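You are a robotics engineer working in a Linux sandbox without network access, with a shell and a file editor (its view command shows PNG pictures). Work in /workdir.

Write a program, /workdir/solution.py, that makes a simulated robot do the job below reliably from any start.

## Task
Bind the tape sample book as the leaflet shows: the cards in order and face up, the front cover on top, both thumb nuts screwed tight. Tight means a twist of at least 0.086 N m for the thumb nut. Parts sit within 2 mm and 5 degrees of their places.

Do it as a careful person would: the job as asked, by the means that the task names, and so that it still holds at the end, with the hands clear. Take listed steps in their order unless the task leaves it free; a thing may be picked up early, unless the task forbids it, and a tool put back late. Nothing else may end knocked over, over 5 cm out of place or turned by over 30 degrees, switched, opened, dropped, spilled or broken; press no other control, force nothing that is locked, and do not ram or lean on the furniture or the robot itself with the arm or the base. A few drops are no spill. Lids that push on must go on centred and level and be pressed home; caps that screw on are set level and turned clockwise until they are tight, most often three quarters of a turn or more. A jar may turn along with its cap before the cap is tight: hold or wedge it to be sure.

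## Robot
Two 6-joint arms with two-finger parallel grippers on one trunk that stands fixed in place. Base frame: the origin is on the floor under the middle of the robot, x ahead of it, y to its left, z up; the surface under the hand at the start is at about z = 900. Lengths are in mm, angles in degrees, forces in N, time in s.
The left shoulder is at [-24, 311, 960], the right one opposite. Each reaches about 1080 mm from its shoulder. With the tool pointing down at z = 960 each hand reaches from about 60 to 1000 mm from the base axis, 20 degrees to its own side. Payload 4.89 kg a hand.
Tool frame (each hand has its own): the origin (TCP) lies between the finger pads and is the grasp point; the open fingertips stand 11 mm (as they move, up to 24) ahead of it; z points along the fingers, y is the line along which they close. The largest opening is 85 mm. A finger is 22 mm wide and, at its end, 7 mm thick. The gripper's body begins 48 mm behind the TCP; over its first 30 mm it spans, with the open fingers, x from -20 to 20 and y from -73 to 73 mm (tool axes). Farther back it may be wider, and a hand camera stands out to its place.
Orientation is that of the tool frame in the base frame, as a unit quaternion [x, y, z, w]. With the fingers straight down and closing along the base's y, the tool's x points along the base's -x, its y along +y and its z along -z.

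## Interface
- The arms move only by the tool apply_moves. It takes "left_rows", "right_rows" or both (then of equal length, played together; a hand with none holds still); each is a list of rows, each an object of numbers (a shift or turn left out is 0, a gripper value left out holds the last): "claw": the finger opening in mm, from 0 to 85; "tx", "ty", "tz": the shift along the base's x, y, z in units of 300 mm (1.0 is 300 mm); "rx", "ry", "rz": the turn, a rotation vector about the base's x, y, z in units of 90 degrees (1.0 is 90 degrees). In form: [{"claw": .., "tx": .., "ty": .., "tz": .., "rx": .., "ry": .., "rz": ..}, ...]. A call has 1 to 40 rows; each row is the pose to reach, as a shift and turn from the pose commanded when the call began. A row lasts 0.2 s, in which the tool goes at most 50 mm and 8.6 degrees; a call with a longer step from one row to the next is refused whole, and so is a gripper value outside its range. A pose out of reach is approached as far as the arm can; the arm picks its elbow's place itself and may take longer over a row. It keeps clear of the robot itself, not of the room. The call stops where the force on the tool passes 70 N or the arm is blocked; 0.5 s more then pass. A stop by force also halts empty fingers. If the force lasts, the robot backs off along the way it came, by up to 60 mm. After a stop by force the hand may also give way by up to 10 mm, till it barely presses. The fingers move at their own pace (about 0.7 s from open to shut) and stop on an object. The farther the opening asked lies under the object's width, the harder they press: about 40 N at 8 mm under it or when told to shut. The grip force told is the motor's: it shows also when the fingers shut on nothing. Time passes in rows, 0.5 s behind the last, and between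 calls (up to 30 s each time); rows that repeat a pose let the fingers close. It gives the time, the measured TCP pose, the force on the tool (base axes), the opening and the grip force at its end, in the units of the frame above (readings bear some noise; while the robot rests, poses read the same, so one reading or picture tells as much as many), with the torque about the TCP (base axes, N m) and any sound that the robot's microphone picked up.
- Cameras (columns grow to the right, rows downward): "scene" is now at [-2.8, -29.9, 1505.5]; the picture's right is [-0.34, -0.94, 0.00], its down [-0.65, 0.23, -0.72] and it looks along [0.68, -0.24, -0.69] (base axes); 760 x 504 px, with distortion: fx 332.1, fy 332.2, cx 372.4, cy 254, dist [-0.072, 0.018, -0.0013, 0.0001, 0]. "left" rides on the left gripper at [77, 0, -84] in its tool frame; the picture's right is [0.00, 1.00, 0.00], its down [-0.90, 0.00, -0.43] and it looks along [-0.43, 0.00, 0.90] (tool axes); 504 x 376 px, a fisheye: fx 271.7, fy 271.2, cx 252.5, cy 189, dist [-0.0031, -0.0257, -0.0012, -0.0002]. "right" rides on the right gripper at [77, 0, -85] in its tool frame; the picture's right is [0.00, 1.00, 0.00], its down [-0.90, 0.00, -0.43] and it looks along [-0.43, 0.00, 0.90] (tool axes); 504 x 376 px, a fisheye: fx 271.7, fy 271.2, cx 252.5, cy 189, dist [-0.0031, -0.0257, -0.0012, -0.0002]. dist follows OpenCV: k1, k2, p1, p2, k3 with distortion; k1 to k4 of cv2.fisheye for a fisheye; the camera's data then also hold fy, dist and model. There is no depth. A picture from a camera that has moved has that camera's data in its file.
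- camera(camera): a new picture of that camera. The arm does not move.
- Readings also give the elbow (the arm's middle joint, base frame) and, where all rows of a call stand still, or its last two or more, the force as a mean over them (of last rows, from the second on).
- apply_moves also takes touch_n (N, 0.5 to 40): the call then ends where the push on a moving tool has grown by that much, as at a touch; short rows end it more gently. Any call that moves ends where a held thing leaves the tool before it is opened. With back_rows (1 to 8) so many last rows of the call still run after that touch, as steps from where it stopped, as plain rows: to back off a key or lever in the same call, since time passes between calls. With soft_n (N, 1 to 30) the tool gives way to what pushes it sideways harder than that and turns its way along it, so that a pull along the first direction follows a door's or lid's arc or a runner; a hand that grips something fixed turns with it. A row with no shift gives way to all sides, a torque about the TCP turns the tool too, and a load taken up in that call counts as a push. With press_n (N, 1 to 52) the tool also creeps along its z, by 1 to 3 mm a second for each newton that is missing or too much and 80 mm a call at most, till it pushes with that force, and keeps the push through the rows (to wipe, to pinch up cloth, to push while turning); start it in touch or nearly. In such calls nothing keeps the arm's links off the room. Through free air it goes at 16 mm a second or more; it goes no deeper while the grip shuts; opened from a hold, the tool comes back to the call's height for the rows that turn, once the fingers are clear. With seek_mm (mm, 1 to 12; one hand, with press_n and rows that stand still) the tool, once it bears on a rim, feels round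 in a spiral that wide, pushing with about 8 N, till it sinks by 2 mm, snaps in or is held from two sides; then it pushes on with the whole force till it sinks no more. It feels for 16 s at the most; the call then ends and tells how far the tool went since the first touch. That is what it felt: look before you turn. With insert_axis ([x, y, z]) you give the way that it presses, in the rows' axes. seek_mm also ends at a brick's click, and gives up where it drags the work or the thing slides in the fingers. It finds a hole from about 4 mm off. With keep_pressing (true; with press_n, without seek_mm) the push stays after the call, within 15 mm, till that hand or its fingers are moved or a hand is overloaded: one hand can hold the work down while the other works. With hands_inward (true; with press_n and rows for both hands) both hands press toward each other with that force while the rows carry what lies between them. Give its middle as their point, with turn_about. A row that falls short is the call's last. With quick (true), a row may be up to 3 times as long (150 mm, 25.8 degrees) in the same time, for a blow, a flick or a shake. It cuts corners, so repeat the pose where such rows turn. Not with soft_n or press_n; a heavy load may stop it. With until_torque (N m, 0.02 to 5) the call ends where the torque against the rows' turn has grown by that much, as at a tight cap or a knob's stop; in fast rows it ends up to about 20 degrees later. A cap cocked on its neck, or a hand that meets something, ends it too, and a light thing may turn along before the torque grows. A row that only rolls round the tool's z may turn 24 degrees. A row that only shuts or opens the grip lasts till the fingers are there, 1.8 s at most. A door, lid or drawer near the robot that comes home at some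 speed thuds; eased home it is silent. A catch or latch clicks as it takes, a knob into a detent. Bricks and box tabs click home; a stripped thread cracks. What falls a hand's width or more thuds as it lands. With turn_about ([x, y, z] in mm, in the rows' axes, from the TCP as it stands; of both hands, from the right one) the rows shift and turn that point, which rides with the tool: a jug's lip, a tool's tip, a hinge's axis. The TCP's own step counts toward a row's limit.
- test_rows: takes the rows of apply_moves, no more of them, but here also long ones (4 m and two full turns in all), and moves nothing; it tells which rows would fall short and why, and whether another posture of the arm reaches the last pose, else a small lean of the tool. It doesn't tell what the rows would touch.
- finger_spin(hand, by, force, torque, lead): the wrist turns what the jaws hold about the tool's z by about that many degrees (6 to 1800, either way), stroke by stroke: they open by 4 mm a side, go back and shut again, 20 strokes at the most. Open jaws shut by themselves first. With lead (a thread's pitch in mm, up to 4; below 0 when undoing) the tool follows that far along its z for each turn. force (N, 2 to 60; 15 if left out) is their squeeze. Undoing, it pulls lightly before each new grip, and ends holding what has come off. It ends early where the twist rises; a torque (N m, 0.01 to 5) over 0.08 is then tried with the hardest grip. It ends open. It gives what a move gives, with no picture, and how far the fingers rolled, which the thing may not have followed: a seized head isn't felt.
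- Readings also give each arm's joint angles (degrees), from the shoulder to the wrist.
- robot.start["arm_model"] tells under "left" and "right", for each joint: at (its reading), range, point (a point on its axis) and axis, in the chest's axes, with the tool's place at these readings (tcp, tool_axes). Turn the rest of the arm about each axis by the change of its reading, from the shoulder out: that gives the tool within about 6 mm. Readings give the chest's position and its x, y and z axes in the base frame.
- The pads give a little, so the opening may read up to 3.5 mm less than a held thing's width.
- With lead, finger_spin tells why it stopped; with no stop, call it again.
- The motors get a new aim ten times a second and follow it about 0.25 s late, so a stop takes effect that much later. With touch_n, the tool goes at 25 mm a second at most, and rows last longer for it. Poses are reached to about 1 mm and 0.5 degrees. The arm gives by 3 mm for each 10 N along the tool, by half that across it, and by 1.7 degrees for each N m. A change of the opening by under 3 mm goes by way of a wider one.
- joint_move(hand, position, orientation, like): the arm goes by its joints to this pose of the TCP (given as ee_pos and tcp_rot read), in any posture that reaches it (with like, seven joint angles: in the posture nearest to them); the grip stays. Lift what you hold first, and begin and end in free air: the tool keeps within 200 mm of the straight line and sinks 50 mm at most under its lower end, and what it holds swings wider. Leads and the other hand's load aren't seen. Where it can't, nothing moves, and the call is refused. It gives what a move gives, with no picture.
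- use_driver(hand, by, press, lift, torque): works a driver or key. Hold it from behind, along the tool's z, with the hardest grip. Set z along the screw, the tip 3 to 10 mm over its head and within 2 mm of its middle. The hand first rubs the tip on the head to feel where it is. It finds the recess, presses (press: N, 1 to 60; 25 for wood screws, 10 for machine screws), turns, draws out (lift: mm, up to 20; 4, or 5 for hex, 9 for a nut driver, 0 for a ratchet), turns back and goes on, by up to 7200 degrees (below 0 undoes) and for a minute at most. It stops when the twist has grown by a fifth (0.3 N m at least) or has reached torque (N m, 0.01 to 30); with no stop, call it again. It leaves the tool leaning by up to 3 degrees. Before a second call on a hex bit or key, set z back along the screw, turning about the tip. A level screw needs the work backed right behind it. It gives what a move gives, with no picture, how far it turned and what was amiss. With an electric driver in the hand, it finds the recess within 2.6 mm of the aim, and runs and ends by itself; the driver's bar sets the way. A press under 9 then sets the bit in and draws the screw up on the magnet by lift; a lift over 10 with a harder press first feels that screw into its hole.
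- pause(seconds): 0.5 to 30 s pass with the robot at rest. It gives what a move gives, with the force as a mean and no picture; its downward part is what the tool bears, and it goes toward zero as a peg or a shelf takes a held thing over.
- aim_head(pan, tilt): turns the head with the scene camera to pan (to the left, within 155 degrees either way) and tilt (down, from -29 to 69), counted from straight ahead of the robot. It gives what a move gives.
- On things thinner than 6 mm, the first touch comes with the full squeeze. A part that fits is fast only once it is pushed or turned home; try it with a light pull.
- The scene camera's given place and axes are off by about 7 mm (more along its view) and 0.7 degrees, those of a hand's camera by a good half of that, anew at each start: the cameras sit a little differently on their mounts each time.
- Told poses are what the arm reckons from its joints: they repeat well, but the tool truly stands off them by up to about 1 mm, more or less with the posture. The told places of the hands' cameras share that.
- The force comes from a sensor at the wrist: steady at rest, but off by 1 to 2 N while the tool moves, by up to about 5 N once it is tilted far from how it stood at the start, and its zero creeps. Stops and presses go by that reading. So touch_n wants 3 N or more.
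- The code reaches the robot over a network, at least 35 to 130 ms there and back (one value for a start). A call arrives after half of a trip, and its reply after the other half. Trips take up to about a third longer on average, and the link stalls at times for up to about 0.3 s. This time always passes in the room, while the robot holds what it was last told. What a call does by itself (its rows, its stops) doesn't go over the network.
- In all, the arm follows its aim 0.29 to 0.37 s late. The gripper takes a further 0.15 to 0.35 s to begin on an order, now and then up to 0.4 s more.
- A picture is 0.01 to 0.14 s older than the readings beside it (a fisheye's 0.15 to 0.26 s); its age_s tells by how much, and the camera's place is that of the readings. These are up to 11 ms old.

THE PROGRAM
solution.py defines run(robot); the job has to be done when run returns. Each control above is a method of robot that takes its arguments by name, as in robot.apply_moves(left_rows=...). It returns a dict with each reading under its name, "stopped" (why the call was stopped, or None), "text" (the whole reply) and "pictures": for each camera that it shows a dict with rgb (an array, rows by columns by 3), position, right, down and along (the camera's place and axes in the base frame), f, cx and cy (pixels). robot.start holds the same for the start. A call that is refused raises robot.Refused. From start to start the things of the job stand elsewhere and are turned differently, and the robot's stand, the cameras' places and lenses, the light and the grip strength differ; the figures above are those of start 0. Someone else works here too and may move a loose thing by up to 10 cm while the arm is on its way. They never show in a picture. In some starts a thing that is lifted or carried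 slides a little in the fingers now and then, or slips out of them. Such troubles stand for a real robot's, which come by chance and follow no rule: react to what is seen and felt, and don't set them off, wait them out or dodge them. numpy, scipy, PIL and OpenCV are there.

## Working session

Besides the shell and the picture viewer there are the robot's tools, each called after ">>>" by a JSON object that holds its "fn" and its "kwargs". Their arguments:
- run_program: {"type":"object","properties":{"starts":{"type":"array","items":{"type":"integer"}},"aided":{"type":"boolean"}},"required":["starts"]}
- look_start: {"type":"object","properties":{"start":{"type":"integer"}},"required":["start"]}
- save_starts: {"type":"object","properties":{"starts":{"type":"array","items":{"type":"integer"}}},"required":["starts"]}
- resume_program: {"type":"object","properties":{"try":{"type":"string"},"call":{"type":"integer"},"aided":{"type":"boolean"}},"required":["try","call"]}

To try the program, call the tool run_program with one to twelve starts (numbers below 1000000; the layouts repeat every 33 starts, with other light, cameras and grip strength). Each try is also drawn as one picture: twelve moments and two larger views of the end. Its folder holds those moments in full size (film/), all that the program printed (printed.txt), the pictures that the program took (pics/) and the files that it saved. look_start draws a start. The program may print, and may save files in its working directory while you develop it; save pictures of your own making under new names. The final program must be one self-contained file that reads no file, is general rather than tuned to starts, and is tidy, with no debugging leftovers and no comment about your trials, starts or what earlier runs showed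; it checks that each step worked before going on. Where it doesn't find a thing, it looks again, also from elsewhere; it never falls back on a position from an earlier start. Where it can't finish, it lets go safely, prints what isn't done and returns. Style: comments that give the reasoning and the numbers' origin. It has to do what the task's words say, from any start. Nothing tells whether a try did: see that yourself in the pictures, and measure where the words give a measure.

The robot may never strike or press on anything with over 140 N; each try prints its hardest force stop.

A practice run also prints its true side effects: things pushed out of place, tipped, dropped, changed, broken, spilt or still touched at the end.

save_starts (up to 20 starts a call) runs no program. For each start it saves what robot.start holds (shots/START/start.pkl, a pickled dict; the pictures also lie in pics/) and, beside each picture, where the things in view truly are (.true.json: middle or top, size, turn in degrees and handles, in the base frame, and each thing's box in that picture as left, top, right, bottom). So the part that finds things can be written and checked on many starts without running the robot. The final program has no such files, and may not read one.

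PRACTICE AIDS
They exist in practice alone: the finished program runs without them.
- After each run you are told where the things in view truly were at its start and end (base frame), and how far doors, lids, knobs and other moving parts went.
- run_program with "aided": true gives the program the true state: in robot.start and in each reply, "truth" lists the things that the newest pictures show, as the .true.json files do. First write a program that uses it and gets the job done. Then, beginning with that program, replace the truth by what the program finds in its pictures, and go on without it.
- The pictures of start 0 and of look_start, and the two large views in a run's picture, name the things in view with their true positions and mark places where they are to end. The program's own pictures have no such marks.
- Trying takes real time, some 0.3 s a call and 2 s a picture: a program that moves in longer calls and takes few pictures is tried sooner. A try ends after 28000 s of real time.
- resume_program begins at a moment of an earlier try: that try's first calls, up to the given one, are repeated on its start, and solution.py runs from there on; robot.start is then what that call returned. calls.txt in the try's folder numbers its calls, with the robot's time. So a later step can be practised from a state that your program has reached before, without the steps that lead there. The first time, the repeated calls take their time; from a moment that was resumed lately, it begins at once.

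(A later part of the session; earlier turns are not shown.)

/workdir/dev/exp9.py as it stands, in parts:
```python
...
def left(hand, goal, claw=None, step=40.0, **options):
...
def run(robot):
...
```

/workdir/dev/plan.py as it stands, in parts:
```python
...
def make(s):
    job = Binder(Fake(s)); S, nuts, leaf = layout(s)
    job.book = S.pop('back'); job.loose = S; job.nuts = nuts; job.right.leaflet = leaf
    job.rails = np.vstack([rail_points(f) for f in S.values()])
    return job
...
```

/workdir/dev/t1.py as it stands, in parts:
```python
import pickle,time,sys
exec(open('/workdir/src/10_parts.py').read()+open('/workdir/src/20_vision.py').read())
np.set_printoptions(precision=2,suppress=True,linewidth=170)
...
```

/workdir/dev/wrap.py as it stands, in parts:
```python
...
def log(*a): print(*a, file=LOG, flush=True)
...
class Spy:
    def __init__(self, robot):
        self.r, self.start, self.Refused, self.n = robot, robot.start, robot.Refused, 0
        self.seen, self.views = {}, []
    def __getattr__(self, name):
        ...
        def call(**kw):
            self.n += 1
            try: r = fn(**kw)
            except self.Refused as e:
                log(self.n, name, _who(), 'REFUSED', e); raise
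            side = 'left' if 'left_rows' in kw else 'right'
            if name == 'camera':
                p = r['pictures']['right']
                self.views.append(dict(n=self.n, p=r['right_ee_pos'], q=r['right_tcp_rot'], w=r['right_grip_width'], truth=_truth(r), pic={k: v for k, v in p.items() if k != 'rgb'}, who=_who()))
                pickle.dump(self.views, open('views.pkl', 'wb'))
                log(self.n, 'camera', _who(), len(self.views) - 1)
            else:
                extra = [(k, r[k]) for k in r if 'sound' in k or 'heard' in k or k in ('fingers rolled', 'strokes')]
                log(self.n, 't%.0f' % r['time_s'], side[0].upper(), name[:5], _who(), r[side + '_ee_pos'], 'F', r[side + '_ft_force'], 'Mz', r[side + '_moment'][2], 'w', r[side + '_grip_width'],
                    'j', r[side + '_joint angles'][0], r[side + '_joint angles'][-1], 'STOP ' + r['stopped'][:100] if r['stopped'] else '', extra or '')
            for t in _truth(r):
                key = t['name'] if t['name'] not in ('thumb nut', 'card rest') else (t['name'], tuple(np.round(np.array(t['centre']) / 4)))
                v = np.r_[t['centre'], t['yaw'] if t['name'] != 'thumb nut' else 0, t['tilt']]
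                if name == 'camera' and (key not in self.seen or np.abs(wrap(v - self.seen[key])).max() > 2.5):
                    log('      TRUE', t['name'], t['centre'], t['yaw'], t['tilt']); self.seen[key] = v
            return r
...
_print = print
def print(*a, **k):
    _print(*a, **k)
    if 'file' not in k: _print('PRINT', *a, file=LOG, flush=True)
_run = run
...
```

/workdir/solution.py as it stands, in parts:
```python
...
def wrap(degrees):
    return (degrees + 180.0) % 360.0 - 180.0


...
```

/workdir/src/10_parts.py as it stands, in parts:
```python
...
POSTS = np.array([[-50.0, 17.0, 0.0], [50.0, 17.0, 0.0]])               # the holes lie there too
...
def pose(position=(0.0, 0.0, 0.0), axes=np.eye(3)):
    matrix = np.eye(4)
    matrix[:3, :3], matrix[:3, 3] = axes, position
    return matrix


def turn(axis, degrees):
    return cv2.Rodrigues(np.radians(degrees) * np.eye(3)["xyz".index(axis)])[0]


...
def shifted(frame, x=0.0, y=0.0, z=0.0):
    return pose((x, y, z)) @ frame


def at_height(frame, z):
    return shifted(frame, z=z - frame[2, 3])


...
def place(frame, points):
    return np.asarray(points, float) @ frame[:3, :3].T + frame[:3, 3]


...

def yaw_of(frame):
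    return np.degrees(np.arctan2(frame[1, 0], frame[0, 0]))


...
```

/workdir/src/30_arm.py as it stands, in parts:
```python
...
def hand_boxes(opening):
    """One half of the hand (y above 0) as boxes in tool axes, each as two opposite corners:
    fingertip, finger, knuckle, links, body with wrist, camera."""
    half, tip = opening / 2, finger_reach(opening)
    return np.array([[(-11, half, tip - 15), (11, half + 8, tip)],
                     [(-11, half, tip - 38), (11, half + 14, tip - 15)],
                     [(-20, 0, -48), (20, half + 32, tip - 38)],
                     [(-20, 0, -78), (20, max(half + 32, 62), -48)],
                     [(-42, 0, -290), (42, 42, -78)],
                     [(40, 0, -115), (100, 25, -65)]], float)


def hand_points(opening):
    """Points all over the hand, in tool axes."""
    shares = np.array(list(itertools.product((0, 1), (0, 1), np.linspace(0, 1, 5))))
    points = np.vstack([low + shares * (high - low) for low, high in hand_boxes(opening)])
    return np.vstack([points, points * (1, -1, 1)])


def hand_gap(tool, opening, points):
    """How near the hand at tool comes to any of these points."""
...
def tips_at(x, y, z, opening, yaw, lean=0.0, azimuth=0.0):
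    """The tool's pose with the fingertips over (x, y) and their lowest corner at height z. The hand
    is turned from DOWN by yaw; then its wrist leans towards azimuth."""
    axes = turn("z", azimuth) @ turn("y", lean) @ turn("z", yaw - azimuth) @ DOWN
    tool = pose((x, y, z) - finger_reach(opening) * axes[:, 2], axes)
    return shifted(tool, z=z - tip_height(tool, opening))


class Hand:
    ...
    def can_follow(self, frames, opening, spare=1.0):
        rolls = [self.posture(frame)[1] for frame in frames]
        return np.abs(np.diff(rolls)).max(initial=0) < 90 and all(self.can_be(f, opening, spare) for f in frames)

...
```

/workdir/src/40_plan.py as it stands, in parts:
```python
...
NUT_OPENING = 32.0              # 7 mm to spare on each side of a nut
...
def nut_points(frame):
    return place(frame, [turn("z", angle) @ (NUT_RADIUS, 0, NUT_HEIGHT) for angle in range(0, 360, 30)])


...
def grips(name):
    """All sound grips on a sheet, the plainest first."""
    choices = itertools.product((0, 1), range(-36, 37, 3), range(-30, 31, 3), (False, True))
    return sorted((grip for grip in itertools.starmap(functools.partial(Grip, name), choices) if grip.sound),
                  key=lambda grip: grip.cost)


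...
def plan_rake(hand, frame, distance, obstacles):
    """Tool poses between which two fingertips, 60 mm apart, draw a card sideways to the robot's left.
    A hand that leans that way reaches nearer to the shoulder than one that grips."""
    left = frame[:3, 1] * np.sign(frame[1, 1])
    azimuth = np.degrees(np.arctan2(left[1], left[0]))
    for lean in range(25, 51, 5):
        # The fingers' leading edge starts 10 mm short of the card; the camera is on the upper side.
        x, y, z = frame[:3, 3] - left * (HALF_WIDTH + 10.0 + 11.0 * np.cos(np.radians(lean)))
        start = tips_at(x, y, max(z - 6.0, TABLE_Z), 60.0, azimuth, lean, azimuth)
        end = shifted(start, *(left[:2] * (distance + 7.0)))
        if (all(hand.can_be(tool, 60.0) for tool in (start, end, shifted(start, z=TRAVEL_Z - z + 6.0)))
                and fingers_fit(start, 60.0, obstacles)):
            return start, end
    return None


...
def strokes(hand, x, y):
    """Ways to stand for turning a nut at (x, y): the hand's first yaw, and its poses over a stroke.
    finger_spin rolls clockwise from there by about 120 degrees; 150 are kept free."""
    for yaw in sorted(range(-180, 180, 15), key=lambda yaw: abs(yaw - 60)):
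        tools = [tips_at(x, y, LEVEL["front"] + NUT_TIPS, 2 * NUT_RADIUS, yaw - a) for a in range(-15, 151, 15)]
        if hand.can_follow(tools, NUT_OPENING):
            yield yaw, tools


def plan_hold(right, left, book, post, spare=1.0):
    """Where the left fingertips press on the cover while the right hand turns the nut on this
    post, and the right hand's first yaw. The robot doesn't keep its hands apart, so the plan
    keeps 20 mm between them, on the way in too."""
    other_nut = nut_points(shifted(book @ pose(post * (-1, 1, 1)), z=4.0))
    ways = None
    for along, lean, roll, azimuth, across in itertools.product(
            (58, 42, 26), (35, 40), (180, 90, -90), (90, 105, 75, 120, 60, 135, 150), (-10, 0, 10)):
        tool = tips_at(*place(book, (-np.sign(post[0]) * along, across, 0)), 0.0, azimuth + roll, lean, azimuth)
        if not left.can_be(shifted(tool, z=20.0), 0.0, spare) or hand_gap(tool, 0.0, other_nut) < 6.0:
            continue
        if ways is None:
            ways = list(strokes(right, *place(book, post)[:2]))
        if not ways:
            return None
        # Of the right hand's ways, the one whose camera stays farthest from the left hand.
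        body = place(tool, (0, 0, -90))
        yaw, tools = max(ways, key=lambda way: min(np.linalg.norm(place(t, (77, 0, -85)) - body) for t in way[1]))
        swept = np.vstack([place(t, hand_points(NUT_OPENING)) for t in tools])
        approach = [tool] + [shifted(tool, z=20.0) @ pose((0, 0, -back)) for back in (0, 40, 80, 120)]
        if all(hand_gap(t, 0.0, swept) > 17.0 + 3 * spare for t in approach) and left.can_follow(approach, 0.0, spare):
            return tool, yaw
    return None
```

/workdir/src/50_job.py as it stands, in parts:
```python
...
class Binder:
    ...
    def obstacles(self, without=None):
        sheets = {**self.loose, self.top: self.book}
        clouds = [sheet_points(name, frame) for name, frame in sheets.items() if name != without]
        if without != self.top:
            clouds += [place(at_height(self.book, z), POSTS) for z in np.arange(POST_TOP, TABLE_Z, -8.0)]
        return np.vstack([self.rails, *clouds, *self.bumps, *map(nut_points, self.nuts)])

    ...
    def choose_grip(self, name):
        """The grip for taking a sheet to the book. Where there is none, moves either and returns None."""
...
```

```bash
cat /tmp/bash_jobs.1000/eb233d16cb90/stdout /tmp/bash_jobs.1000/eb233d16cb90/stderr; top -bn1 | head -12
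```

```text
top - 13:59:49 up  5:14,  0 users,  load average: 1.00, 0.89, 0.50
Tasks: 83 total, 2 running, 81 sleep, 0 d-sleep, 0 stopped, 0 zombie
%Cpu(s): 50.0 us,  2.4 sy,  0.0 ni, 45.2 id,  0.0 wa,  0.0 hi,  0.0 si,  2.4 st 
MiB Mem :   3984.7 total,   3755.5 free,    298.4 used,    109.3 buff/cache     
MiB Swap:      0.0 total,      0.0 free,      0.0 used.   3686.3 avail Mem 

  PID USER      PR  NI    VIRT    RES    SHR S  %CPU  %MEM     TIME+ COMMAND
 3134 agent     20   0  513356 108716  52732 R  99.2   2.7  10:12.62 python3.13
  443 root      20   0    5544   1060    944 S   5.0   0.0   0:00.70 memfd:sea+
    1 root      10 -10   65076  13004   9928 S   0.0   0.3   0:35.25 process_a+
    2 root      20   0       0      0      0 S   0.0   0.0   0:00.00 kthreadd
    3 root      20   0       0      0      0 S   0.0   0.0   0:00.00 pool_work+
```

```bash
kill -- -$(cat /tmp/bash_jobs.1000/eb233d16cb90/pid); cd /workdir; cat > /tmp/p.py <<'E'
__name__='x'
exec(open('/workdir/dev/plan.py').read())
import cProfile
job=make(0)
t=time.time(); print(len(grips('red')), time.time()-t)
t=time.time(); g=job.choose_grip('red'); print(g.cost, time.time()-t, len(job.obstacles()))
b=at_height(job.book,929)
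for post in POSTS:
    t=time.time(); print(plan_hold(job.right,job.left,b,post), time.time()-t)
cProfile.run('plan_hold(job.right,job.left,b,POSTS[1])', sort='tottime')
E
timeout 200 python3 -u /tmp/p.py 2>&1 | head -40
```

```text
1344 0.08593511581420898
0.0 0.24154043197631836 2311
(array([[  -0.21,    0.97,    0.15,  578.4 ],
       [   0.79,    0.26,   -0.55, -246.57],
       [  -0.57,    0.  ,   -0.82,  955.16],
       [   0.  ,    0.  ,    0.  ,    1.  ]]), 150) 0.053720712661743164
(array([[   0.21,    0.97,   -0.15,  701.6 ],
       [   0.79,   -0.26,   -0.55, -246.57],
       [  -0.57,    0.  ,   -0.82,  955.16],
       [   0.  ,    0.  ,    0.  ,    1.  ]]), 105) 0.05521202087402344
         112123 function calls in 0.087 seconds

   Ordered by: internal time

   ncalls  tottime  percall  cumtime  percall filename:lineno(function)
      922    0.010    0.000    0.033    0.000 numeric.py:1556(cross)
      461    0.009    0.000    0.044    0.000 <string>:640(posture)
     5532    0.008    0.000    0.013    0.000 numeric.py:1420(normalize_axis_tuple)
      191    0.005    0.000    0.012    0.000 <string>:581(hand_points)
     2766    0.005    0.000    0.021    0.000 numeric.py:1482(moveaxis)
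       14    0.004    0.000    0.007    0.001 <string>:588(hand_gap)
      897    0.003    0.000    0.003    0.000 {Rodrigues}
      168    0.003    0.000    0.031    0.000 <string>:653(can_be)
     1074    0.003    0.000    0.006    0.000 _linalg.py:2623(norm)
      649    0.002    0.000    0.003    0.000 <string>:65(place)
      897    0.002    0.000    0.007    0.000 <string>:40(turn)
     1520    0.002    0.000    0.003    0.000 _twodim_base_impl.py:176(eye)
      295    0.002    0.000    0.012    0.000 <string>:603(tips_at)
      208    0.002    0.000    0.002    0.000 {method 'reduce' of 'numpy.ufunc' objects}
      857    0.002    0.000    0.002    0.000 {built-in method numpy.array}
    11064    0.002    0.000    0.002    0.000 numeric.py:1469(<genexpr>)
    18097    0.002    0.000    0.002    0.000 {built-in method builtins.len}
      191    0.001    0.000    0.002    0.000 function_base.py:26(linspace)
     8323    0.001    0.000    0.001    0.000 {built-in method numpy.lib.array_utils.normalize_axis_index}
      540    0.001    0.000    0.003    0.000 shape_base.py:220(vstack)
     6277    0.001    0.000    0.001    0.000 {built-in method builtins.isinstance}
      540    0.001    0.000    0.001    0.000 shape_base.py:80(atleast_2d)
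     2767    0.001    0.000    0.001    0.000 {built-in method builtins.sorted}
     8763    0.001    0.000    0.001    0.000 {built-in method _operator.index}
      795    0.001    0.000    0.001    0.000 <string>:99(finger_reach)
```

```bash
cd /workdir; timeout 150 python3 -u dev/plan.py
```

```text
0 2s r:0 o:0 y:1 g:3 b:1 p:0 p:0 f:0 H[ 58. -10.] az105 l35 cam-6 y150 H[-58. -10.] az75 l35 cam-6 y105
1 3s r:0 o:0 y:4 g:3 b:1 p:0 p:0 f:0 H[ 58. -10.] az150 l35 cam-6 y135 SLIDE[0. 0.] 30 H[-58. -10.] az105 l35 cam0 y135
2 32s r:0 o:0 y:1 g:3 b:1 p:0 p:0 f:0 H[ 58. -10.] az90 l35 cam-6 y150 SLIDE[0. 0.] 45 H[-58. -10.] az90 l35 cam0 y120
```

```bash
cd /workdir; cat > /tmp/p.py <<'E'
exec(open('/workdir/dev/lib.py').read())
# book frame: nut at (-50,17); left presses towards +x end
post=np.array([-50,17,0.]); other=nut_points(pose((50,17,4)))
body=np.vstack([place(tips_at(-50,17,4,17,y),hand_points(NUT_OPENING)[np.abs(hand_points(NUT_OPENING)[:,0])<45]) for y in range(0,360,10)])
for roll in (180,90,-90):
  for along,across in ((58,-10),(60,-12),(30,10),(26,0),(62,0)):
   for lean in (35,40):
    row=[]
    for az in (-135,-120,-105,-90,-75,-60,60,75,90,105,120,135):
        tool=tips_at(along,across,0,0,az+roll,lean,az)
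        app=[tool]+[shifted(tool,z=20)@pose((0,0,-b)) for b in (0,40,80,120)]
        g=min(hand_gap(t,0,body) for t in app); o=hand_gap(tool,0,other)
        row.append('%3.0f%s'%(g,' ' if o>6 else 'x'))
    print('%4d'%roll,(along,across),lean,*row)
E
python3 /tmp/p.py
```

```text
 180 (58, -10) 35   0    0    0    4   22   32    7x   0x   0x   0x   0x   0x
 180 (58, -10) 40   0    0    0    9   27   35   12x   0x   0x   0x   0x   0x
 180 (60, -12) 35   0    0    0    7   24   34    8x   0x   0x   0x   0x   0x
 180 (60, -12) 40   0    0    0   12   29   37   12x   0x   0x   0x   0x   0x
 180 (30, 10) 35   0x   0x   0x   0x   0x   1x   0x   0x   0x   0x   0x   0x
 180 (30, 10) 40   0x   0x   0x   0x   0x   4x   1x   0x   0x   0x   0x   0x
 180 (26, 0) 35   0    0    0    0    0    3    0x   0x   0x   0x   0    0 
 180 (26, 0) 40   0    0    0    0    0    6    0x   0x   0x   0x   0    0 
 180 (62, 0) 35   0x   0x   0x   2x  17x  31x  14x   0x   0x   0x   0x   0x
 180 (62, 0) 40   0x   0x   0x   5x  22x  34x  19x   3x   0x   0x   0x   0x
  90 (58, -10) 35   0    0    0    0   20   26   21x  10x   1x   0x   0x   0x
  90 (58, -10) 40   0    0    0    2   27   32   27x  13x   2x   0x   0x   0x
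  90 (60, -12) 35   0    0    0    0   22   28   22x  12x   3x   0x   0x   0x
  90 (60, -12) 40   0    0    0    4   30   35   28x  15x   3x   0x   0x   0x
  90 (30, 10) 35   0    0x   0x   0x   0x   0x   0x   0x   0x   0x   0x   0x
  90 (30, 10) 40   0    0x   0x   0x   0x   2x   0x   0x   0x   0x   0x   0x
  90 (26, 0) 35   0    0    0    0    0    0    0x   0x   0x   0    0    0 
  90 (26, 0) 40   0    0    0    0    0    1    0x   0x   0x   0    0    0 
  90 (62, 0) 35   0x   0x   0x   0x  11   27   26x  15x   6x   0x   0x   0x
  90 (62, 0) 40   0x   0x   0x   0x  19   33   30x  19x   8x   0x   0x   0x
 -90 (58, -10) 35   0    0    9   19   24   26    0x   0x   0x   0x   0x   0x
 -90 (58, -10) 40   0    0   12   25   29   32    5x   0x   0x   0x   0x   0x
 -90 (60, -12) 35   0    3   12   22   27   28    0x   0x   0x   0x   0x   0x
 -90 (60, -12) 40   0    3   14   27   31   35    4x   0x   0x   0x   0x   0x
 -90 (30, 10) 35   0    0x   0x   0x   0x   0x   0x   0x   0x   0x   0x   0x
 -90 (30, 10) 40   0    0x   0x   0x   0x   2x   0x   0x   0x   0x   0x   0x
 -90 (26, 0) 35   0    0    0    0    0    0    0x   0x   0x   0    0    0 
 -90 (26, 0) 40   0    0    0    0    0    1    0x   0x   0x   0    0    0 
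 -90 (62, 0) 35   0x   0x   8x  17x  26   27    7x   0x   0x   0x   0x   0x
 -90 (62, 0) 40   0x   0x   9x  22x  30   33   15x   0x   0x   0x   0x   0x
```

```bash
cd /workdir; python3 - <<'E'
p='src/40_plan.py'; s=open(p).read()
a=s.index('def plan_hold(')
s=s[:a]+'''def plan_hold(right, left, book, post, spare=1.0):
    """Where the left fingertips press on the cover while the right hand turns the nut on this
    post, and the right hand's first yaw. The robot doesn't keep its hands apart, so the plan does:
    the left one presses on the far corner, leans away, and turns its slim side to the right one."""
    far, nut = -np.sign(post[0]), place(book, post)
    corner, ways = place(book, (far * 60.0, -12.0, 0.0)), None
    # Beyond these slants from the book's length it would lean over the other nut or the right hand.
    for slant, lean in itertools.product(sorted(range(-105, 61, 15), key=abs), (35.0, 40.0)):
        towards = book[:3, :3] @ (turn("z", slant)[:, 0] * (far, 1, 1))
        away = corner + 50.0 * towards - nut
        tool = tips_at(*corner, 0.0, bearing(away) + 180.0, lean, bearing(towards))
        approach = [tool] + [shifted(tool, z=20.0) @ pose((0, 0, -back)) for back in (0, 40, 80, 120)]
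        if not left.can_follow(approach, 0.0, spare):
            continue
        ways = list(strokes(right, *nut[:2])) if ways is None else ways
        for yaw, tools in ways:
            swept = np.vstack([place(t, hand_points(NUT_OPENING)) for t in tools])
            if all(hand_gap(t, 0.0, swept) > 12.0 + 2 * spare for t in approach):
                return tool, yaw
    return None
'''
s=s.replace("    azimuth = np.degrees(np.arctan2(left[1], left[0]))\n","").replace("60.0, azimuth, lean, azimuth)","60.0, bearing(left), lean, bearing(left))")
s=s.replace("key=lambda yaw: abs(yaw - 60)","key=lambda yaw: abs(yaw - 90)")
open(p,'w').write(s)
p='src/10_parts.py'; s=open(p).read()
s=s.replace('''def yaw_of(frame):
    return np.degrees(np.arctan2(frame[1, 0], frame[0, 0]))
''','''def bearing(vector):
    return np.degrees(np.arctan2(vector[1], vector[0]))


def yaw_of(frame):
    return bearing(frame[:, 0])
''')
open(p,'w').write(s)
p='src/30_arm.py'; s=open(p).read()
s=s.replace("[(-20, 0, -78), (20, max(half + 32, 62), -48)]","[(-12, 0, -80), (12, max(half + 32, 62), -40)]")
s=s.replace("[(-20, 0, -48), (20, half + 32, tip - 38)]","[(-20, 0, -78), (20, half + 32, tip - 38)]")
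s=s.replace("def hand_points(opening):","@functools.lru_cache(maxsize=64)\ndef hand_points(opening):")
s=s.replace("[(-42, 0, -290), (42, 42, -78)]","[(-40, 0, -290), (40, 40, -78)]")
open(p,'w').write(s)
E
timeout 500 python3 -u dev/plan.py
```

```text
0 1s r:0 o:0 y:1 g:3 b:1 p:0 p:0 f:0 H[ 60. -12.] az180 l35 cam-6 y90 H[-60. -12.] az75 l35 cam-4 y90
1 1s r:0 o:0 y:4 g:3 b:1 p:0 p:0 f:0 H[ 60. -12.] az175 l35 cam-6 y90 SLIDE[0. 0.] 15 H[-60. -12.] az100 l40 cam-4 y90
2 1s r:0 o:0 y:1 g:3 b:1 p:0 p:0 f:0 H[ 60. -12.] az143 l35 cam-6 y90 SLIDE[0. 0.] 15 H[-60. -12.] az83 l35 cam-2 y90
3 1s r:0 o:0 y:1 g:3 b:1 p:0 p:0 f:0 SLIDE[0. 0.] -15 H[ 60. -12.] az-176 l40 cam-4 y0 H[-60. -12.] az94 l35 cam-6 y90
4 1s r:0 o:0 y:16 g:3 b:1 p:0 p:0 f:0 H[ 60. -12.] az173 l35 cam-6 y90 H[-60. -12.] az98 l35 cam-2 y90
5 1s r:0 o:0 y:27 g:3 b:1 p:0 p:0 f:0 H[ 60. -12.] az173 l35 cam-6 y90 H[-60. -12.] az98 l40 cam-3 y90
6 1s r:0 o:0 y:1 g:9 b:1 p:0 p:0 f:0 H[ 60. -12.] az-168 l35 cam-6 y90 H[-60. -12.] az72 l35 cam-5 y90
7 1s r:0 o:0 y:42 g:3 b:1 p:0 p:9 f:0 H[ 60. -12.] az166 l35 cam-6 y90 SLIDE[0. 0.] 30 H[-60. -12.] az106 l40 cam-4 y90
8 1s SLIDE[0. 0.] -15 r:0 o:0 y:1 g:3 b:1 p:0 p:0 f:0 SLIDE[0. 0.] 30 H[ 60. -12.] az69 l35 cam-3 y90 H[-60. -12.] az-171 l35 cam-6 y90
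9 1s r:0 o:0 y:1 g:3 b:1 p:0 p:0 f:0 H[ 60. -12.] az163 l35 cam-6 y90 H[-60. -12.] az73 l35 cam-3 y90
10 1s r:0 o:0 y:27 g:3 b:1 p:0 p:0 f:0 H[ 60. -12.] az-173 l35 cam-6 y90 H[-60. -12.] az82 l35 cam-4 y90
11 1s r:0 o:0 y:1 g:3 b:1 p:0 p:0 f:0 H[ 60. -12.] az-175 l35 cam-6 y90 H[-60. -12.] az80 l40 cam-5 y90
12 1s r:0 o:0 y:24 g:3 b:1 p:0 p:0 f:0 H[ 60. -12.] az-178 l35 cam-6 y90 H[-60. -12.] az77 l35 cam-5 y90
13 1s r:0 o:0 y:1 g:11 b:1 p:0 p:0 f:0 H[ 60. -12.] az175 l35 cam-6 y90 H[-60. -12.] az85 l35 cam-3 y90
14 1s r:0 o:0 y:30 g:3 b:1 p:0 p:3 f:0 H[ 60. -12.] az173 l35 cam-6 y90 H[-60. -12.] az98 l35 cam-3 y90
15 1s r:0 o:0 y:4 g:3 b:1 p:0 p:0 f:0 H[ 60. -12.] az176 l35 cam-6 y90 H[-60. -12.] az71 l35 cam-4 y90
16 1s r:0 o:0 y:1 g:10 b:1 p:0 p:0 f:0 H[ 60. -12.] az174 l35 cam-6 y90 H[-60. -12.] az84 l40 cam-4 y90
17 1s r:0 o:0 y:1 g:3 b:1 p:0 p:0 f:0 H[ 60. -12.] az171 l35 cam-6 y90 H[-60. -12.] az81 l35 cam-3 y90
18 1s r:0 o:0 y:16 g:3 b:1 p:0 p:0 f:0 H[ 60. -12.] az-178 l35 cam-6 y90 H[-60. -12.] az77 l35 cam-4 y90
19 1s r:0 o:0 y:1 g:3 b:1 p:0 p:0 f:0 H[ 60. -12.] az-175 l35 cam-6 y90 H[-60. -12.] az65 l40 cam-5 y90
20 1s r:0 o:0 y:1 g:6 b:1 p:0 p:0 f:0 H[ 60. -12.] az-169 l35 cam-6 y90 H[-60. -12.] az71 l35 cam-5 y90
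21 1s r:0 o:1 y:1 g:13 b:1 p:0 p:0 f:4 H[ 60. -12.] az174 l35 cam-6 y90 H[-60. -12.] az84 l40 cam-4 y90
22 1s r:0 o:0 y:1 g:4 b:1 p:0 p:0 f:0 H[ 60. -12.] az-170 l40 cam-6 y90 H[-60. -12.] az100 l40 cam-4 y90
23 1s r:0 o:0 y:1 g:4 b:1 p:0 p:0 f:0 H[ 60. -12.] az177 l35 cam-5 y90 H[-60. -12.] az72 l35 cam-6 y90
24 1s r:0 o:0 y:13 g:16 b:1 p:0 p:0 f:3 H[ 60. -12.] az169 l35 cam-5 y90 H[-60. -12.] az79 l40 cam-6 y90
25 1s r:0 o:0 y:1 g:12 b:1 p:0 p:0 f:2 SLIDE[0. 0.] 15 H[ 60. -12.] az71 l35 cam-3 y90 H[-60. -12.] az-169 l35 cam-6 y90
26 1s r:0 o:0 y:1 g:3 b:1 p:0 p:0 f:0 H[ 60. -12.] az-171 l35 cam-6 y90 H[-60. -12.] az84 l35 cam-4 y90
27 1s r:0 o:0 y:27 g:3 b:1 p:0 p:0 f:0 SLIDE[0. 0.] 15 H[ 60. -12.] az95 l40 cam-4 y90 SLIDE[0. 0.] -15 H[-60. -12.] az155 l40 cam-5 y90
28 1s r:0 o:0 y:1 g:7 b:1 p:0 p:0 f:0 H[ 60. -12.] az-169 l35 cam-6 y90 H[-60. -12.] az71 l35 cam-5 y90
29 1s r:0 o:0 RAKE RAKE y:33 g:3 b:1 p:0 p:0 f:0 SLIDE[0. 0.] 15 H[ 60. -12.] az89 l40 cam-4 y90 H[-60. -12.] az164 l40 cam-5 y90
30 1s r:0 o:0 y:1 g:3 b:1 p:0 p:0 f:0 H[ 60. -12.] az97 l35 cam-6 y90 SLIDE[0. 0.] -45 H[-60. -12.] az172 l35 cam-3 y-15
31 1s r:0 o:0 y:1 g:8 b:1 p:0 p:0 f:0 H[ 60. -12.] az-169 l35 cam-6 y90 H[-60. -12.] az86 l35 cam-5 y90
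32 1s r:8 o:2 y:3 SLIDE[0. 0.] -15 g:3 b:1 p:0 p:0 f:0 SLIDE[0. 0.] 45 H[ 60. -12.] az74 l35 cam-3 y90 H[-60. -12.] az179 l35 cam-5 y90
```

```bash
cd /workdir; cat > dev/build.sh <<'E'
#!/bin/bash
# build.sh        -> final program;  build.sh dev [extra files] -> with tracing
cd /workdir
if [ "$1" = dev ]; then shift; cat src/*.py dev/wrap.py "$@" > solution.py; else cat src/*.py > solution.py; fi
python3 -c "import ast;ast.parse(open('solution.py').read())" && wc -l solution.py
E
chmod +x dev/build.sh; dev/build.sh dev
```

```text
1468 solution.py
```

>>> {"fn": "run_program", "kwargs": {"starts": [0], "aided": true}}

```text
start 0: the program crashed; ended at 3 s after 1 calls; force stops 0; side effects: none; picture: runs/016_start0/film.png
truly, at the start (base frame, mm): back cover middle [640.0, -270.0, 918.0], turned 180.0 degrees; red swatch card middle [472.0, -224.0, 915.0], turned 179.0 degrees; orange swatch card middle [813.0, -302.0, 915.0], turned 168.0 degrees; yellow swatch card middle [468.0, -400.0, 915.0], turned 179.0 degrees; green swatch card middle [850.0, -130.0, 915.0], turned 168.0 degrees; blue swatch card middle [474.0, -136.0, 915.0], turned 179.0 degrees; purple swatch card middle [794.0, -388.0, 915.0], turned 168.0 degrees; pink swatch card middle [470.0, -312.0, 915.0], turned 179.0 degrees; front cover middle [831.0, -219.0, 916.0], turned 168.0 degrees; thumb nut middle [598.0, -206.0, 906.0], turned 157.0 degrees; thumb nut middle [676.0, -137.0, 906.0], turned 100.0 degrees; sample book leaflet middle [638.0, -548.0, 1033.0], turned -180.0 degrees; card rest middle [471.0, -269.0, 907.0], turned 179.0 degrees; card rest middle [822.0, -259.0, 907.0], turned 168.0 degrees; top drawer middle [550.0, -275.0, 779.0], slid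 to 0.0 (shut 0.0, open 475.0)
truly, at the end (base frame, mm): back cover middle [640.0, -270.0, 918.0], turned 180.0 degrees; red swatch card middle [472.0, -224.0, 915.0], turned 179.0 degrees; orange swatch card middle [813.0, -302.0, 915.0], turned 168.0 degrees; yellow swatch card middle [468.0, -400.0, 915.0], turned 179.0 degrees; green swatch card middle [850.0, -130.0, 915.0], turned 168.0 degrees; blue swatch card middle [474.0, -136.0, 915.0], turned 179.0 degrees; purple swatch card middle [794.0, -388.0, 915.0], turned 168.0 degrees; pink swatch card middle [470.0, -312.0, 915.0], turned 179.0 degrees; front cover middle [831.0, -219.0, 916.0], turned 168.0 degrees; thumb nut middle [598.0, -206.0, 906.0], turned 157.0 degrees; thumb nut middle [676.0, -137.0, 906.0], turned 100.0 degrees; sample book leaflet middle [638.0, -548.0, 1033.0], turned -180.0 degrees; card rest middle [471.0, -269.0, 907.0], turned 179.0 degrees; card rest middle [822.0, -259.0, 907.0], turned 168.0 degrees; top drawer middle [550.0, -275.0, 779.0], slid to 0.0 (shut 0.0, open 475.0)
truly, parts that move: top drawer slides from 0 (shut) to 475 (open) mm: 0 at the start, 0 to 0 on the way, 0 at the end
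Traceback (most recent call last):
  File "solution.py", line 1468, in run
    def run(robot): _run(Spy(robot))
                    ~~~~^^^^^^^^^^^^
  File "solution.py", line 1394, in run
    while steps and job.persist(*steps[0][1:]):
                    ~~~~~~~~~~~^^^^^^^^^^^^^^^
  File "solution.py", line 1459, in _p
    log('STEP', getattr(step, '__name__', ''), *a); r = _persist(self, step, *a)
                                                        ~~~~~~~~^^^^^^^^^^^^^^^^
  File "solution.py", line 1375, in persist
    if step(*arguments):
       ~~~~^^^^^^^^^^^^
  File "solution.py", line 1389, in <lambda>
    steps = [("find the parts", lambda: job.prepare() or True)]
                                        ~~~~~~~~~~~^^
  File "solution.py", line 1027, in prepare
    self.left.move(at_height(LEFT_PARK, self.left.aim[2, 3]), claw=0)
    ~~~~~~~~~~~~~~^^^^^^^^^^^^^^^^^^^^^^^^^^^^^^^^^^^^^^^^^^^^^^^^^^^
  File "solution.py", line 719, in move
    self.follow(self.way(self.aim, goal, step, swing), claw)
    ~~~~~~~~~~~^^^^^^^^^^^^^^^^^^^^^^^^^^^^^^^^^^^^^^^^^^^^^
  File "solution.py", line 714, in follow
    stopped = self.play(frames + frames[-1:], claw)
  File "solution.py", line 707, in play
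    stopped = self._note(self.robot.apply_moves(**{f"{self.side}_rows": rows}, **options), part[-1])
                         ~~~~~~~~~~~~~~~~~~~~~~^^^^^^^^^^^^^^^^^^^^^^^^^^^^^^^^^^^^^^^^^^
  File "solution.py", line 1440, in call
    v = np.r_[t['centre'], t['yaw'] if t['name'] != 'thumb nut' else 0, t['tilt']]
                           ~^^^^^^^
KeyError: 'yaw'
```

```bash
cd /workdir; sed -i "s/            for t in _truth(r):/            for t in (t for t in _truth(r) if 'yaw' in t and 'tilt' in t):/" dev/wrap.py; dev/build.sh dev; wc -l src/*.py
```

```text
1468 solution.py
  108 src/10_parts.py
  442 src/20_vision.py
  220 src/30_arm.py
  144 src/40_plan.py
  485 src/50_job.py
 1399 total
```

>>> {"fn": "run_program", "kwargs": {"starts": [0], "aided": true}}

```text
start 0: the program crashed; ended at 8 s after 5 calls; force stops 0; side effects: none; picture: runs/017_start0/film.png
truly, at the start (base frame, mm): back cover middle [640.0, -270.0, 918.0], turned 180.0 degrees; red swatch card middle [472.0, -224.0, 915.0], turned 179.0 degrees; orange swatch card middle [813.0, -302.0, 915.0], turned 168.0 degrees; yellow swatch card middle [468.0, -400.0, 915.0], turned 179.0 degrees; green swatch card middle [850.0, -130.0, 915.0], turned 168.0 degrees; blue swatch card middle [474.0, -136.0, 915.0], turned 179.0 degrees; purple swatch card middle [794.0, -388.0, 915.0], turned 168.0 degrees; pink swatch card middle [470.0, -312.0, 915.0], turned 179.0 degrees; front cover middle [831.0, -219.0, 916.0], turned 168.0 degrees; thumb nut middle [598.0, -206.0, 906.0], turned 157.0 degrees; thumb nut middle [676.0, -137.0, 906.0], turned 100.0 degrees; sample book leaflet middle [638.0, -548.0, 1033.0], turned -180.0 degrees; card rest middle [471.0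, -269.0, 907.0], turned 179.0 degrees; card rest middle [822.0, -259.0, 907.0], turned 168.0 degrees; top drawer middle [550.0, -275.0, 779.0], slid to 0.0 (shut 0.0, open 475.0)
truly, at the end (base frame, mm): back cover middle [640.0, -270.0, 918.0], turned 180.0 degrees; red swatch card middle [472.0, -224.0, 915.0], turned 179.0 degrees; orange swatch card middle [813.0, -302.0, 915.0], turned 168.0 degrees; yellow swatch card middle [468.0, -400.0, 915.0], turned 179.0 degrees; green swatch card middle [850.0, -130.0, 915.0], turned 168.0 degrees; blue swatch card middle [474.0, -136.0, 915.0], turned 179.0 degrees; purple swatch card middle [794.0, -388.0, 915.0], turned 168.0 degrees; pink swatch card middle [470.0, -312.0, 915.0], turned 179.0 degrees; front cover middle [831.0, -219.0, 916.0], turned 168.0 degrees; thumb nut middle [598.0, -206.0, 906.0], turned 157.0 degrees; thumb nut middle [676.0, -137.0, 906.0], turned 100.0 degrees; card rest middle [471.0, -269.0, 907.0], turned 179.0 degrees; sample book leaflet middle [638.0, -548.0, 1033.0], turned -180.0 degrees; top drawer middle [550.0, -275.0, 779.0], slid to 0.0 (shut 0.0, open 475.0)
truly, parts that move: top drawer slides from 0 (shut) to 475 (open) mm: 0 at the start, 0 to 0 on the way, 0 at the end
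Traceback (most recent call last):
  File "solution.py", line 1468, in run
    def run(robot): _run(Spy(robot))
                    ~~~~^^^^^^^^^^^^
  File "solution.py", line 1394, in run
    while steps and job.persist(*steps[0][1:]):
                    ~~~~~~~~~~~^^^^^^^^^^^^^^^
  File "solution.py", line 1459, in _p
    log('STEP', getattr(step, '__name__', ''), *a); r = _persist(self, step, *a)
                                                        ~~~~~~~~^^^^^^^^^^^^^^^^
  File "solution.py", line 1375, in persist
    if step(*arguments):
       ~~~~^^^^^^^^^^^^
  File "solution.py", line 1389, in <lambda>
    steps = [("find the parts", lambda: job.prepare() or True)]
                                        ~~~~~~~~~~~^^
  File "solution.py", line 1032, in prepare
    views = self.survey(y)
  File "solution.py", line 961, in survey
    views.append(self.look())
                 ~~~~~~~~~^^
  File "solution.py", line 953, in look
    picture = self.robot.camera(camera="right")["pictures"]["right"]
              ~~~~~~~~~~~~~~~~~^^^^^^^^^^^^^^^^
  File "solution.py", line 1431, in call
    self.views.append(dict(n=self.n, p=r['right_ee_pos'], q=r['right_tcp_rot'], w=r['right_grip_width'], truth=_truth(r), pic={k: v for k, v in p.items() if k != 'rgb'}, who=_who()))
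                                       ~^^^^^^^^^^^^^^^^
KeyError: 'right_ee_pos'
```

```bash
cd /workdir; python3 - <<'E'
p='dev/wrap.py'; s=open(p).read()
s=s.replace("p=r['right_ee_pos'], q=r['right_tcp_rot'], w=r['right_grip_width']","p=self.last['right_ee_pos'], q=self.last['right_tcp_rot'], w=self.last['right_grip_width']")
s=s.replace("self.seen, self.views = {}, []","self.seen, self.views, self.last = {}, [], robot.start")
s=s.replace("                extra = [","                self.last = r\n                extra = [")
s=s.replace("def run(robot): _run(Spy(robot))","""def run(robot):
    try: _run(Spy(robot))
    except Exception:
        import traceback; t = traceback.format_exc(); log(t); _print('CRASH', t[-500:])""")
open(p,'w').write(s)
E
dev/build.sh dev; python3 -m pyflakes solution.py 2>&1 | head
```

```text
1472 solution.py
python3.13: No module named pyflakes
```

>>> {"fn": "run_program", "kwargs": {"starts": [0], "aided": true}}

```text
start 0: the program ran to its end; ended at 275 s after 191 calls; force stops 0; side effects: none; picture: runs/018_start0/film.png
truly, at the start (base frame, mm): back cover middle [640.0, -270.0, 918.0], turned 180.0 degrees; red swatch card middle [472.0, -224.0, 915.0], turned 179.0 degrees; orange swatch card middle [813.0, -302.0, 915.0], turned 168.0 degrees; yellow swatch card middle [468.0, -400.0, 915.0], turned 179.0 degrees; green swatch card middle [850.0, -130.0, 915.0], turned 168.0 degrees; blue swatch card middle [474.0, -136.0, 915.0], turned 179.0 degrees; purple swatch card middle [794.0, -388.0, 915.0], turned 168.0 degrees; pink swatch card middle [470.0, -312.0, 915.0], turned 179.0 degrees; front cover middle [831.0, -219.0, 916.0], turned 168.0 degrees; thumb nut middle [598.0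, -206.0, 906.0], turned 157.0 degrees; thumb nut middle [676.0, -137.0, 906.0], turned 100.0 degrees; sample book leaflet middle [638.0, -548.0, 1033.0], turned -180.0 degrees; card rest middle [471.0, -269.0, 907.0], turned 179.0 degrees; card rest middle [822.0, -259.0, 907.0], turned 168.0 degrees; top drawer middle [550.0, -275.0, 779.0], slid to 0.0 (shut 0.0, open 475.0)
truly, at the end (base frame, mm): back cover middle [640.0, -270.0, 918.0], turned -180.0 degrees; red swatch card middle [640.0, -267.0, 905.0], turned 180.0 degrees; orange swatch card middle [641.0, -266.0, 908.0], turned 180.0 degrees; yellow swatch card middle [640.0, -266.0, 911.0], turned 180.0 degrees; green swatch card middle [640.0, -267.0, 914.0], turned -180.0 degrees; blue swatch card middle [640.0, -266.0, 917.0], turned -180.0 degrees; purple swatch card middle [641.0, -267.0, 920.0], turned 180.0 degrees; pink swatch card middle [640.0, -266.0, 923.0], turned 180.0 degrees; front cover middle [640.0, -270.0, 926.0], turned 180.0 degrees; thumb nut middle [598.0, -206.0, 906.0], turned 157.0 degrees; thumb nut middle [676.0, -137.0, 906.0], turned 100.0 degrees; card rest middle [822.0, -259.0, 907.0], turned 168.0 degrees; sample book leaflet middle [638.0, -548.0, 1033.0], turned -180.0 degrees; top drawer middle [550.0, -275.0, 779.0], slid to 0.0 (shut 0.0, open 475.0); card rest middle [471.0, -269.0, 907.0], turned 179.0 degrees; second drawer middle [550.0, -275.0, 635.0], slid to 0.0 (shut 0.0, open 475.0)
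truly, parts that move: top drawer slides from 0 (shut) to 475 (open) mm: 0 at the start, 0 to 0 on the way, 0 at the end; second drawer slides from 0 (shut) to 475 (open) mm: 0 at the start, 0 to 0 on the way, 0 at the end
CRASH  ~~~~^^^^^^^^^^^^
  File "solution.py", line 1309, in start_nut
    if self.nut_on(post, 0.0) is not None:
       ~~~~~~~~~~~^^^^^^^^^^^
  File "solution.py", line 1252, in nut_on
    nut = self.sight_nut(guess, yaw, reach=3.0)
  File "solution.py", line 1020, in sight_nut
    fits = [NutFit(view, g, reach) for g in [guess] + near * (z < TABLE_Z + 1)]
                                                      ~~~~~^~~~~~~~~~~~~~~~~~~
TypeError: can't multiply sequence by non-int of type 'numpy.bool'
```

```bash
cd /workdir; grep -v TRUE runs/018_start0/log.txt | sed -n '20,75p' | cut -c1-170; grep -c . runs/018_start0/log.txt; grep -n "STOP\|PRINT" runs/018_start0/log.txt | cut -c1-200; tail -22 runs/018_start0/log.txt | head -8 | cut -c1-150
```

```text
   CAL 0.20651701517483892 [-4.12  1.65 -2.01 -0.28 -0.01 -0.04  0.43 -0.16 -0.03 -0.03] {'back': np.float64(904.0), 'red': np.float64(917.0), 'orange': np.float64(917.0)
STEP bind red
19 t39 R apply travel<sight<sight_book<bind [640.4, -270.6, 965.5] F [0.3, -0.2, -0.4] Mz -0.01 w 85.3 j 1.5 1.3  
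20 t40 R apply travel<sight<sight_book<bind [640.7, -270.6, 954.4] F [0.1, -0.2, 0.0] Mz 0.0 w 85.3 j 1.5 1.3  
21 camera look<sight<sight_book<bind 7
      Fit sight back [ 640.15 -270.25  905.51] yaw 179.98 tilt 0.57 share 0.88 [22, 18, 43, 39]
      Fit settled back [ 640.15 -270.22  905.67] yaw 179.94 tilt 0.44 share 0.93 [22, 19, 43, 44]
22 t41 R apply move<travel<sight<bind [640.2, -270.7, 965.9] F [0.1, -0.4, -0.8] Mz -0.04 w 85.3 j 1.5 1.3  
23 t43 R apply travel<sight<bind<_p [472.0, -228.0, 967.4] F [-0.1, -0.1, -0.3] Mz -0.02 w 85.3 j 7.8 9.2  
24 camera look<sight<bind<_p 8
      Fit sight red [ 471.83 -227.9   917.29] yaw 178.72 tilt 0.23 share 0.98 [20, 22, 47, 39]
      Fit settled red [ 471.82 -227.91  917.3 ] yaw 178.72 tilt 0.21 share 0.98 [20, 22, 47, 39]
25 t44 R apply move<travel<close_on<transfer [472.1, -227.8, 972.2] F [0.2, -0.1, -0.6] Mz -0.02 w 85.3 j 7.8 9.1  
26 t46 R apply travel<close_on<transfer<bind [471.9, -227.7, 947.6] F [0.0, -0.5, 0.0] Mz -0.01 w 68.3 j 7.8 9.2  
27 t48 R apply lower<close_on<transfer<bind [471.7, -228.0, 931.7] F [0.9, 0.0, -0.3] Mz -0.01 w 68.3 j 7.8 9.2  
28 t50 R apply set_claw<close_on<transfer<bind [471.7, -228.0, 931.8] F [0.0, -0.1, -0.3] Mz -0.01 w 52.1 j 7.8 9.2  
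29 t52 R apply move<travel<transfer<bind [471.7, -227.8, 975.7] F [0.0, -0.4, -0.5] Mz -0.02 w 52.1 j 7.8 9.2  
30 t54 R apply travel<transfer<bind<_p [640.5, -190.1, 980.2] F [-0.3, -0.2, -0.5] Mz -0.01 w 52.1 j 9.3 9.4  
31 camera look<transfer<bind<_p 9
      Fit in_hand red [ 640.47 -190.12  965.89] yaw -179.82 tilt 0.25 share 1.01 [22, 22, 19, 23]
      Fit check_book back [ 640.53 -271.12  904.47] yaw -179.84 tilt 0.15 share 0.86 [18, 0, 36, 29]
32 t58 R apply travel<thread<transfer<bind [640.0, -270.7, 958.2] F [0.5, -0.2, -0.4] Mz 0.0 w 52.1 j 1.6 1.9  
33 camera look<thread<transfer<bind 10
      Fit in_hand red [ 640.06 -270.64  943.91] yaw 179.71 tilt 0.53 share 1.01 [22, 22, 20, 24]
34 t61 R apply lower<thread<transfer<bind [640.2, -270.7, 948.9] F [-0.3, -0.3, 0.2] Mz -0.01 w 52.1 j 1.6 1.9  
35 camera look<thread<transfer<bind 11
      Fit in_hand red [ 640.25 -270.65  934.65] yaw 179.71 tilt 0.60 share 0.92 [22, 22, 14, 22]
36 t64 R apply lower<transfer<bind<_p [640.1, -270.6, 925.7] F [0.2, -0.2, -0.4] Mz -0.02 w 52.1 j 1.6 1.9  
37 t65 R apply set_claw<transfer<bind<_p [640.1, -270.6, 925.7] F [0.4, -0.1, 0.1] Mz -0.03 w 68.0 j 1.6 1.9  
38 t67 R apply move<travel<sight<bind [639.9, -270.4, 972.1] F [-0.2, 0.0, -0.3] Mz -0.04 w 68.0 j 1.6 1.9  
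39 t69 R apply travel<sight<bind<_p [640.2, -270.5, 957.0] F [-0.2, -0.3, 0.1] Mz -0.02 w 84.8 j 1.6 1.4  
40 camera look<sight<bind<_p 12
      Fit sight red [ 640.13 -270.65  907.38] yaw 179.73 tilt 0.25 share 0.95 [22, 19, 43, 39]
      Fit settled red [ 640.14 -270.65  907.37] yaw 179.74 tilt 0.16 share 0.95 [22, 19, 43, 39]
STEP bind orange
41 t70 R apply move<travel<sight<sight_book [639.9, -270.4, 966.0] F [0.5, -0.7, -0.4] Mz -0.02 w 84.8 j 1.6 1.4  
42 t72 R apply travel<sight<sight_book<bind [640.1, -270.1, 957.1] F [0.0, -0.5, -0.2] Mz 0.0 w 84.8 j 1.6 2.0  
43 camera look<sight<sight_book<bind 13
      Fit sight red [ 640.04 -270.3   907.37] yaw 179.69 tilt 0.06 share 0.95 [22, 19, 43, 39]
      Fit settled red [ 640.04 -270.3   907.35] yaw 179.69 tilt 0.05 share 0.95 [22, 19, 43, 39]
44 t73 R apply move<travel<sight<bind [640.0, -270.2, 965.3] F [0.4, -0.5, -0.2] Mz -0.01 w 84.8 j 1.6 1.9  
45 t75 R apply travel<sight<bind<_p [812.8, -305.5, 967.2] F [0.2, 0.3, -0.5] Mz -0.03 w 84.8 j -1.6 10.4  
46 camera look<sight<bind<_p 14
      Fit sight orange [ 812.2  -305.68  917.17] yaw 167.76 tilt 0.09 share 1.00 [22, 22, 47, 40]
      Fit settled orange [ 812.2  -305.68  917.19] yaw 167.76 tilt 0.10 share 1.00 [22, 22, 47, 40]
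47 t76 R apply move<travel<close_on<transfer [812.6, -305.4, 971.4] F [0.0, 0.0, -0.5] Mz -0.03 w 84.8 j -1.6 10.4  
48 t77 R apply travel<close_on<transfer<bind [812.6, -306.2, 948.2] F [-0.2, -0.1, 0.0] Mz -0.04 w 68.0 j -1.6 11.0  
49 t80 R apply lower<close_on<transfer<bind [812.4, -306.1, 931.8] F [0.5, 0.1, 0.3] Mz 0.02 w 68.0 j -1.5 11.0  
50 t82 R apply set_claw<close_on<transfer<bind [812.3, -306.0, 931.9] F [0.0, -0.2, 0.6] Mz -0.03 w 52.1 j -1.5 11.0  
51 t84 R apply move<travel<transfer<bind [812.0, -306.0, 975.8] F [0.2, -0.5, -0.7] Mz -0.04 w 52.1 j -1.5 11.1  
52 t86 R apply travel<transfer<bind<_p [640.2, -189.9, 980.3] F [0.8, 0.1, -0.5] Mz -0.01 w 52.1 j 9.2 9.7  
53 camera look<transfer<bind<_p 15
      Fit in_hand orange [ 639.85 -189.82  965.94] yaw 179.63 tilt 0.26 share 1.00 [22, 22, 21, 24]
      Fit check_book red [ 640.06 -270.66  906.78] yaw 179.79 tilt 0.15 share 0.73 [18, 0, 37, 15]
54 t90 R apply travel<thread<transfer<bind [640.7, -270.5, 958.5] F [-0.3, 0.2, -0.2] Mz -0.01 w 52.1 j 1.6 2.1  
55 camera look<thread<transfer<bind 16
355
  File "solution.py", line 1470, in run
    try: _run(Spy(robot))
         ~~~~^^^^^^^^^^^^
  File "solution.py", line 1394, in run
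    while steps and job.persist(*steps[0][1:]):
                    ~~~~~~~~~~~^^^^^^^^^^^^^^^
  File "solution.py", line 1460, in _p
    log('STEP', getattr(step, '__name__', ''), *a); r = _persist(self, step, *a)
```

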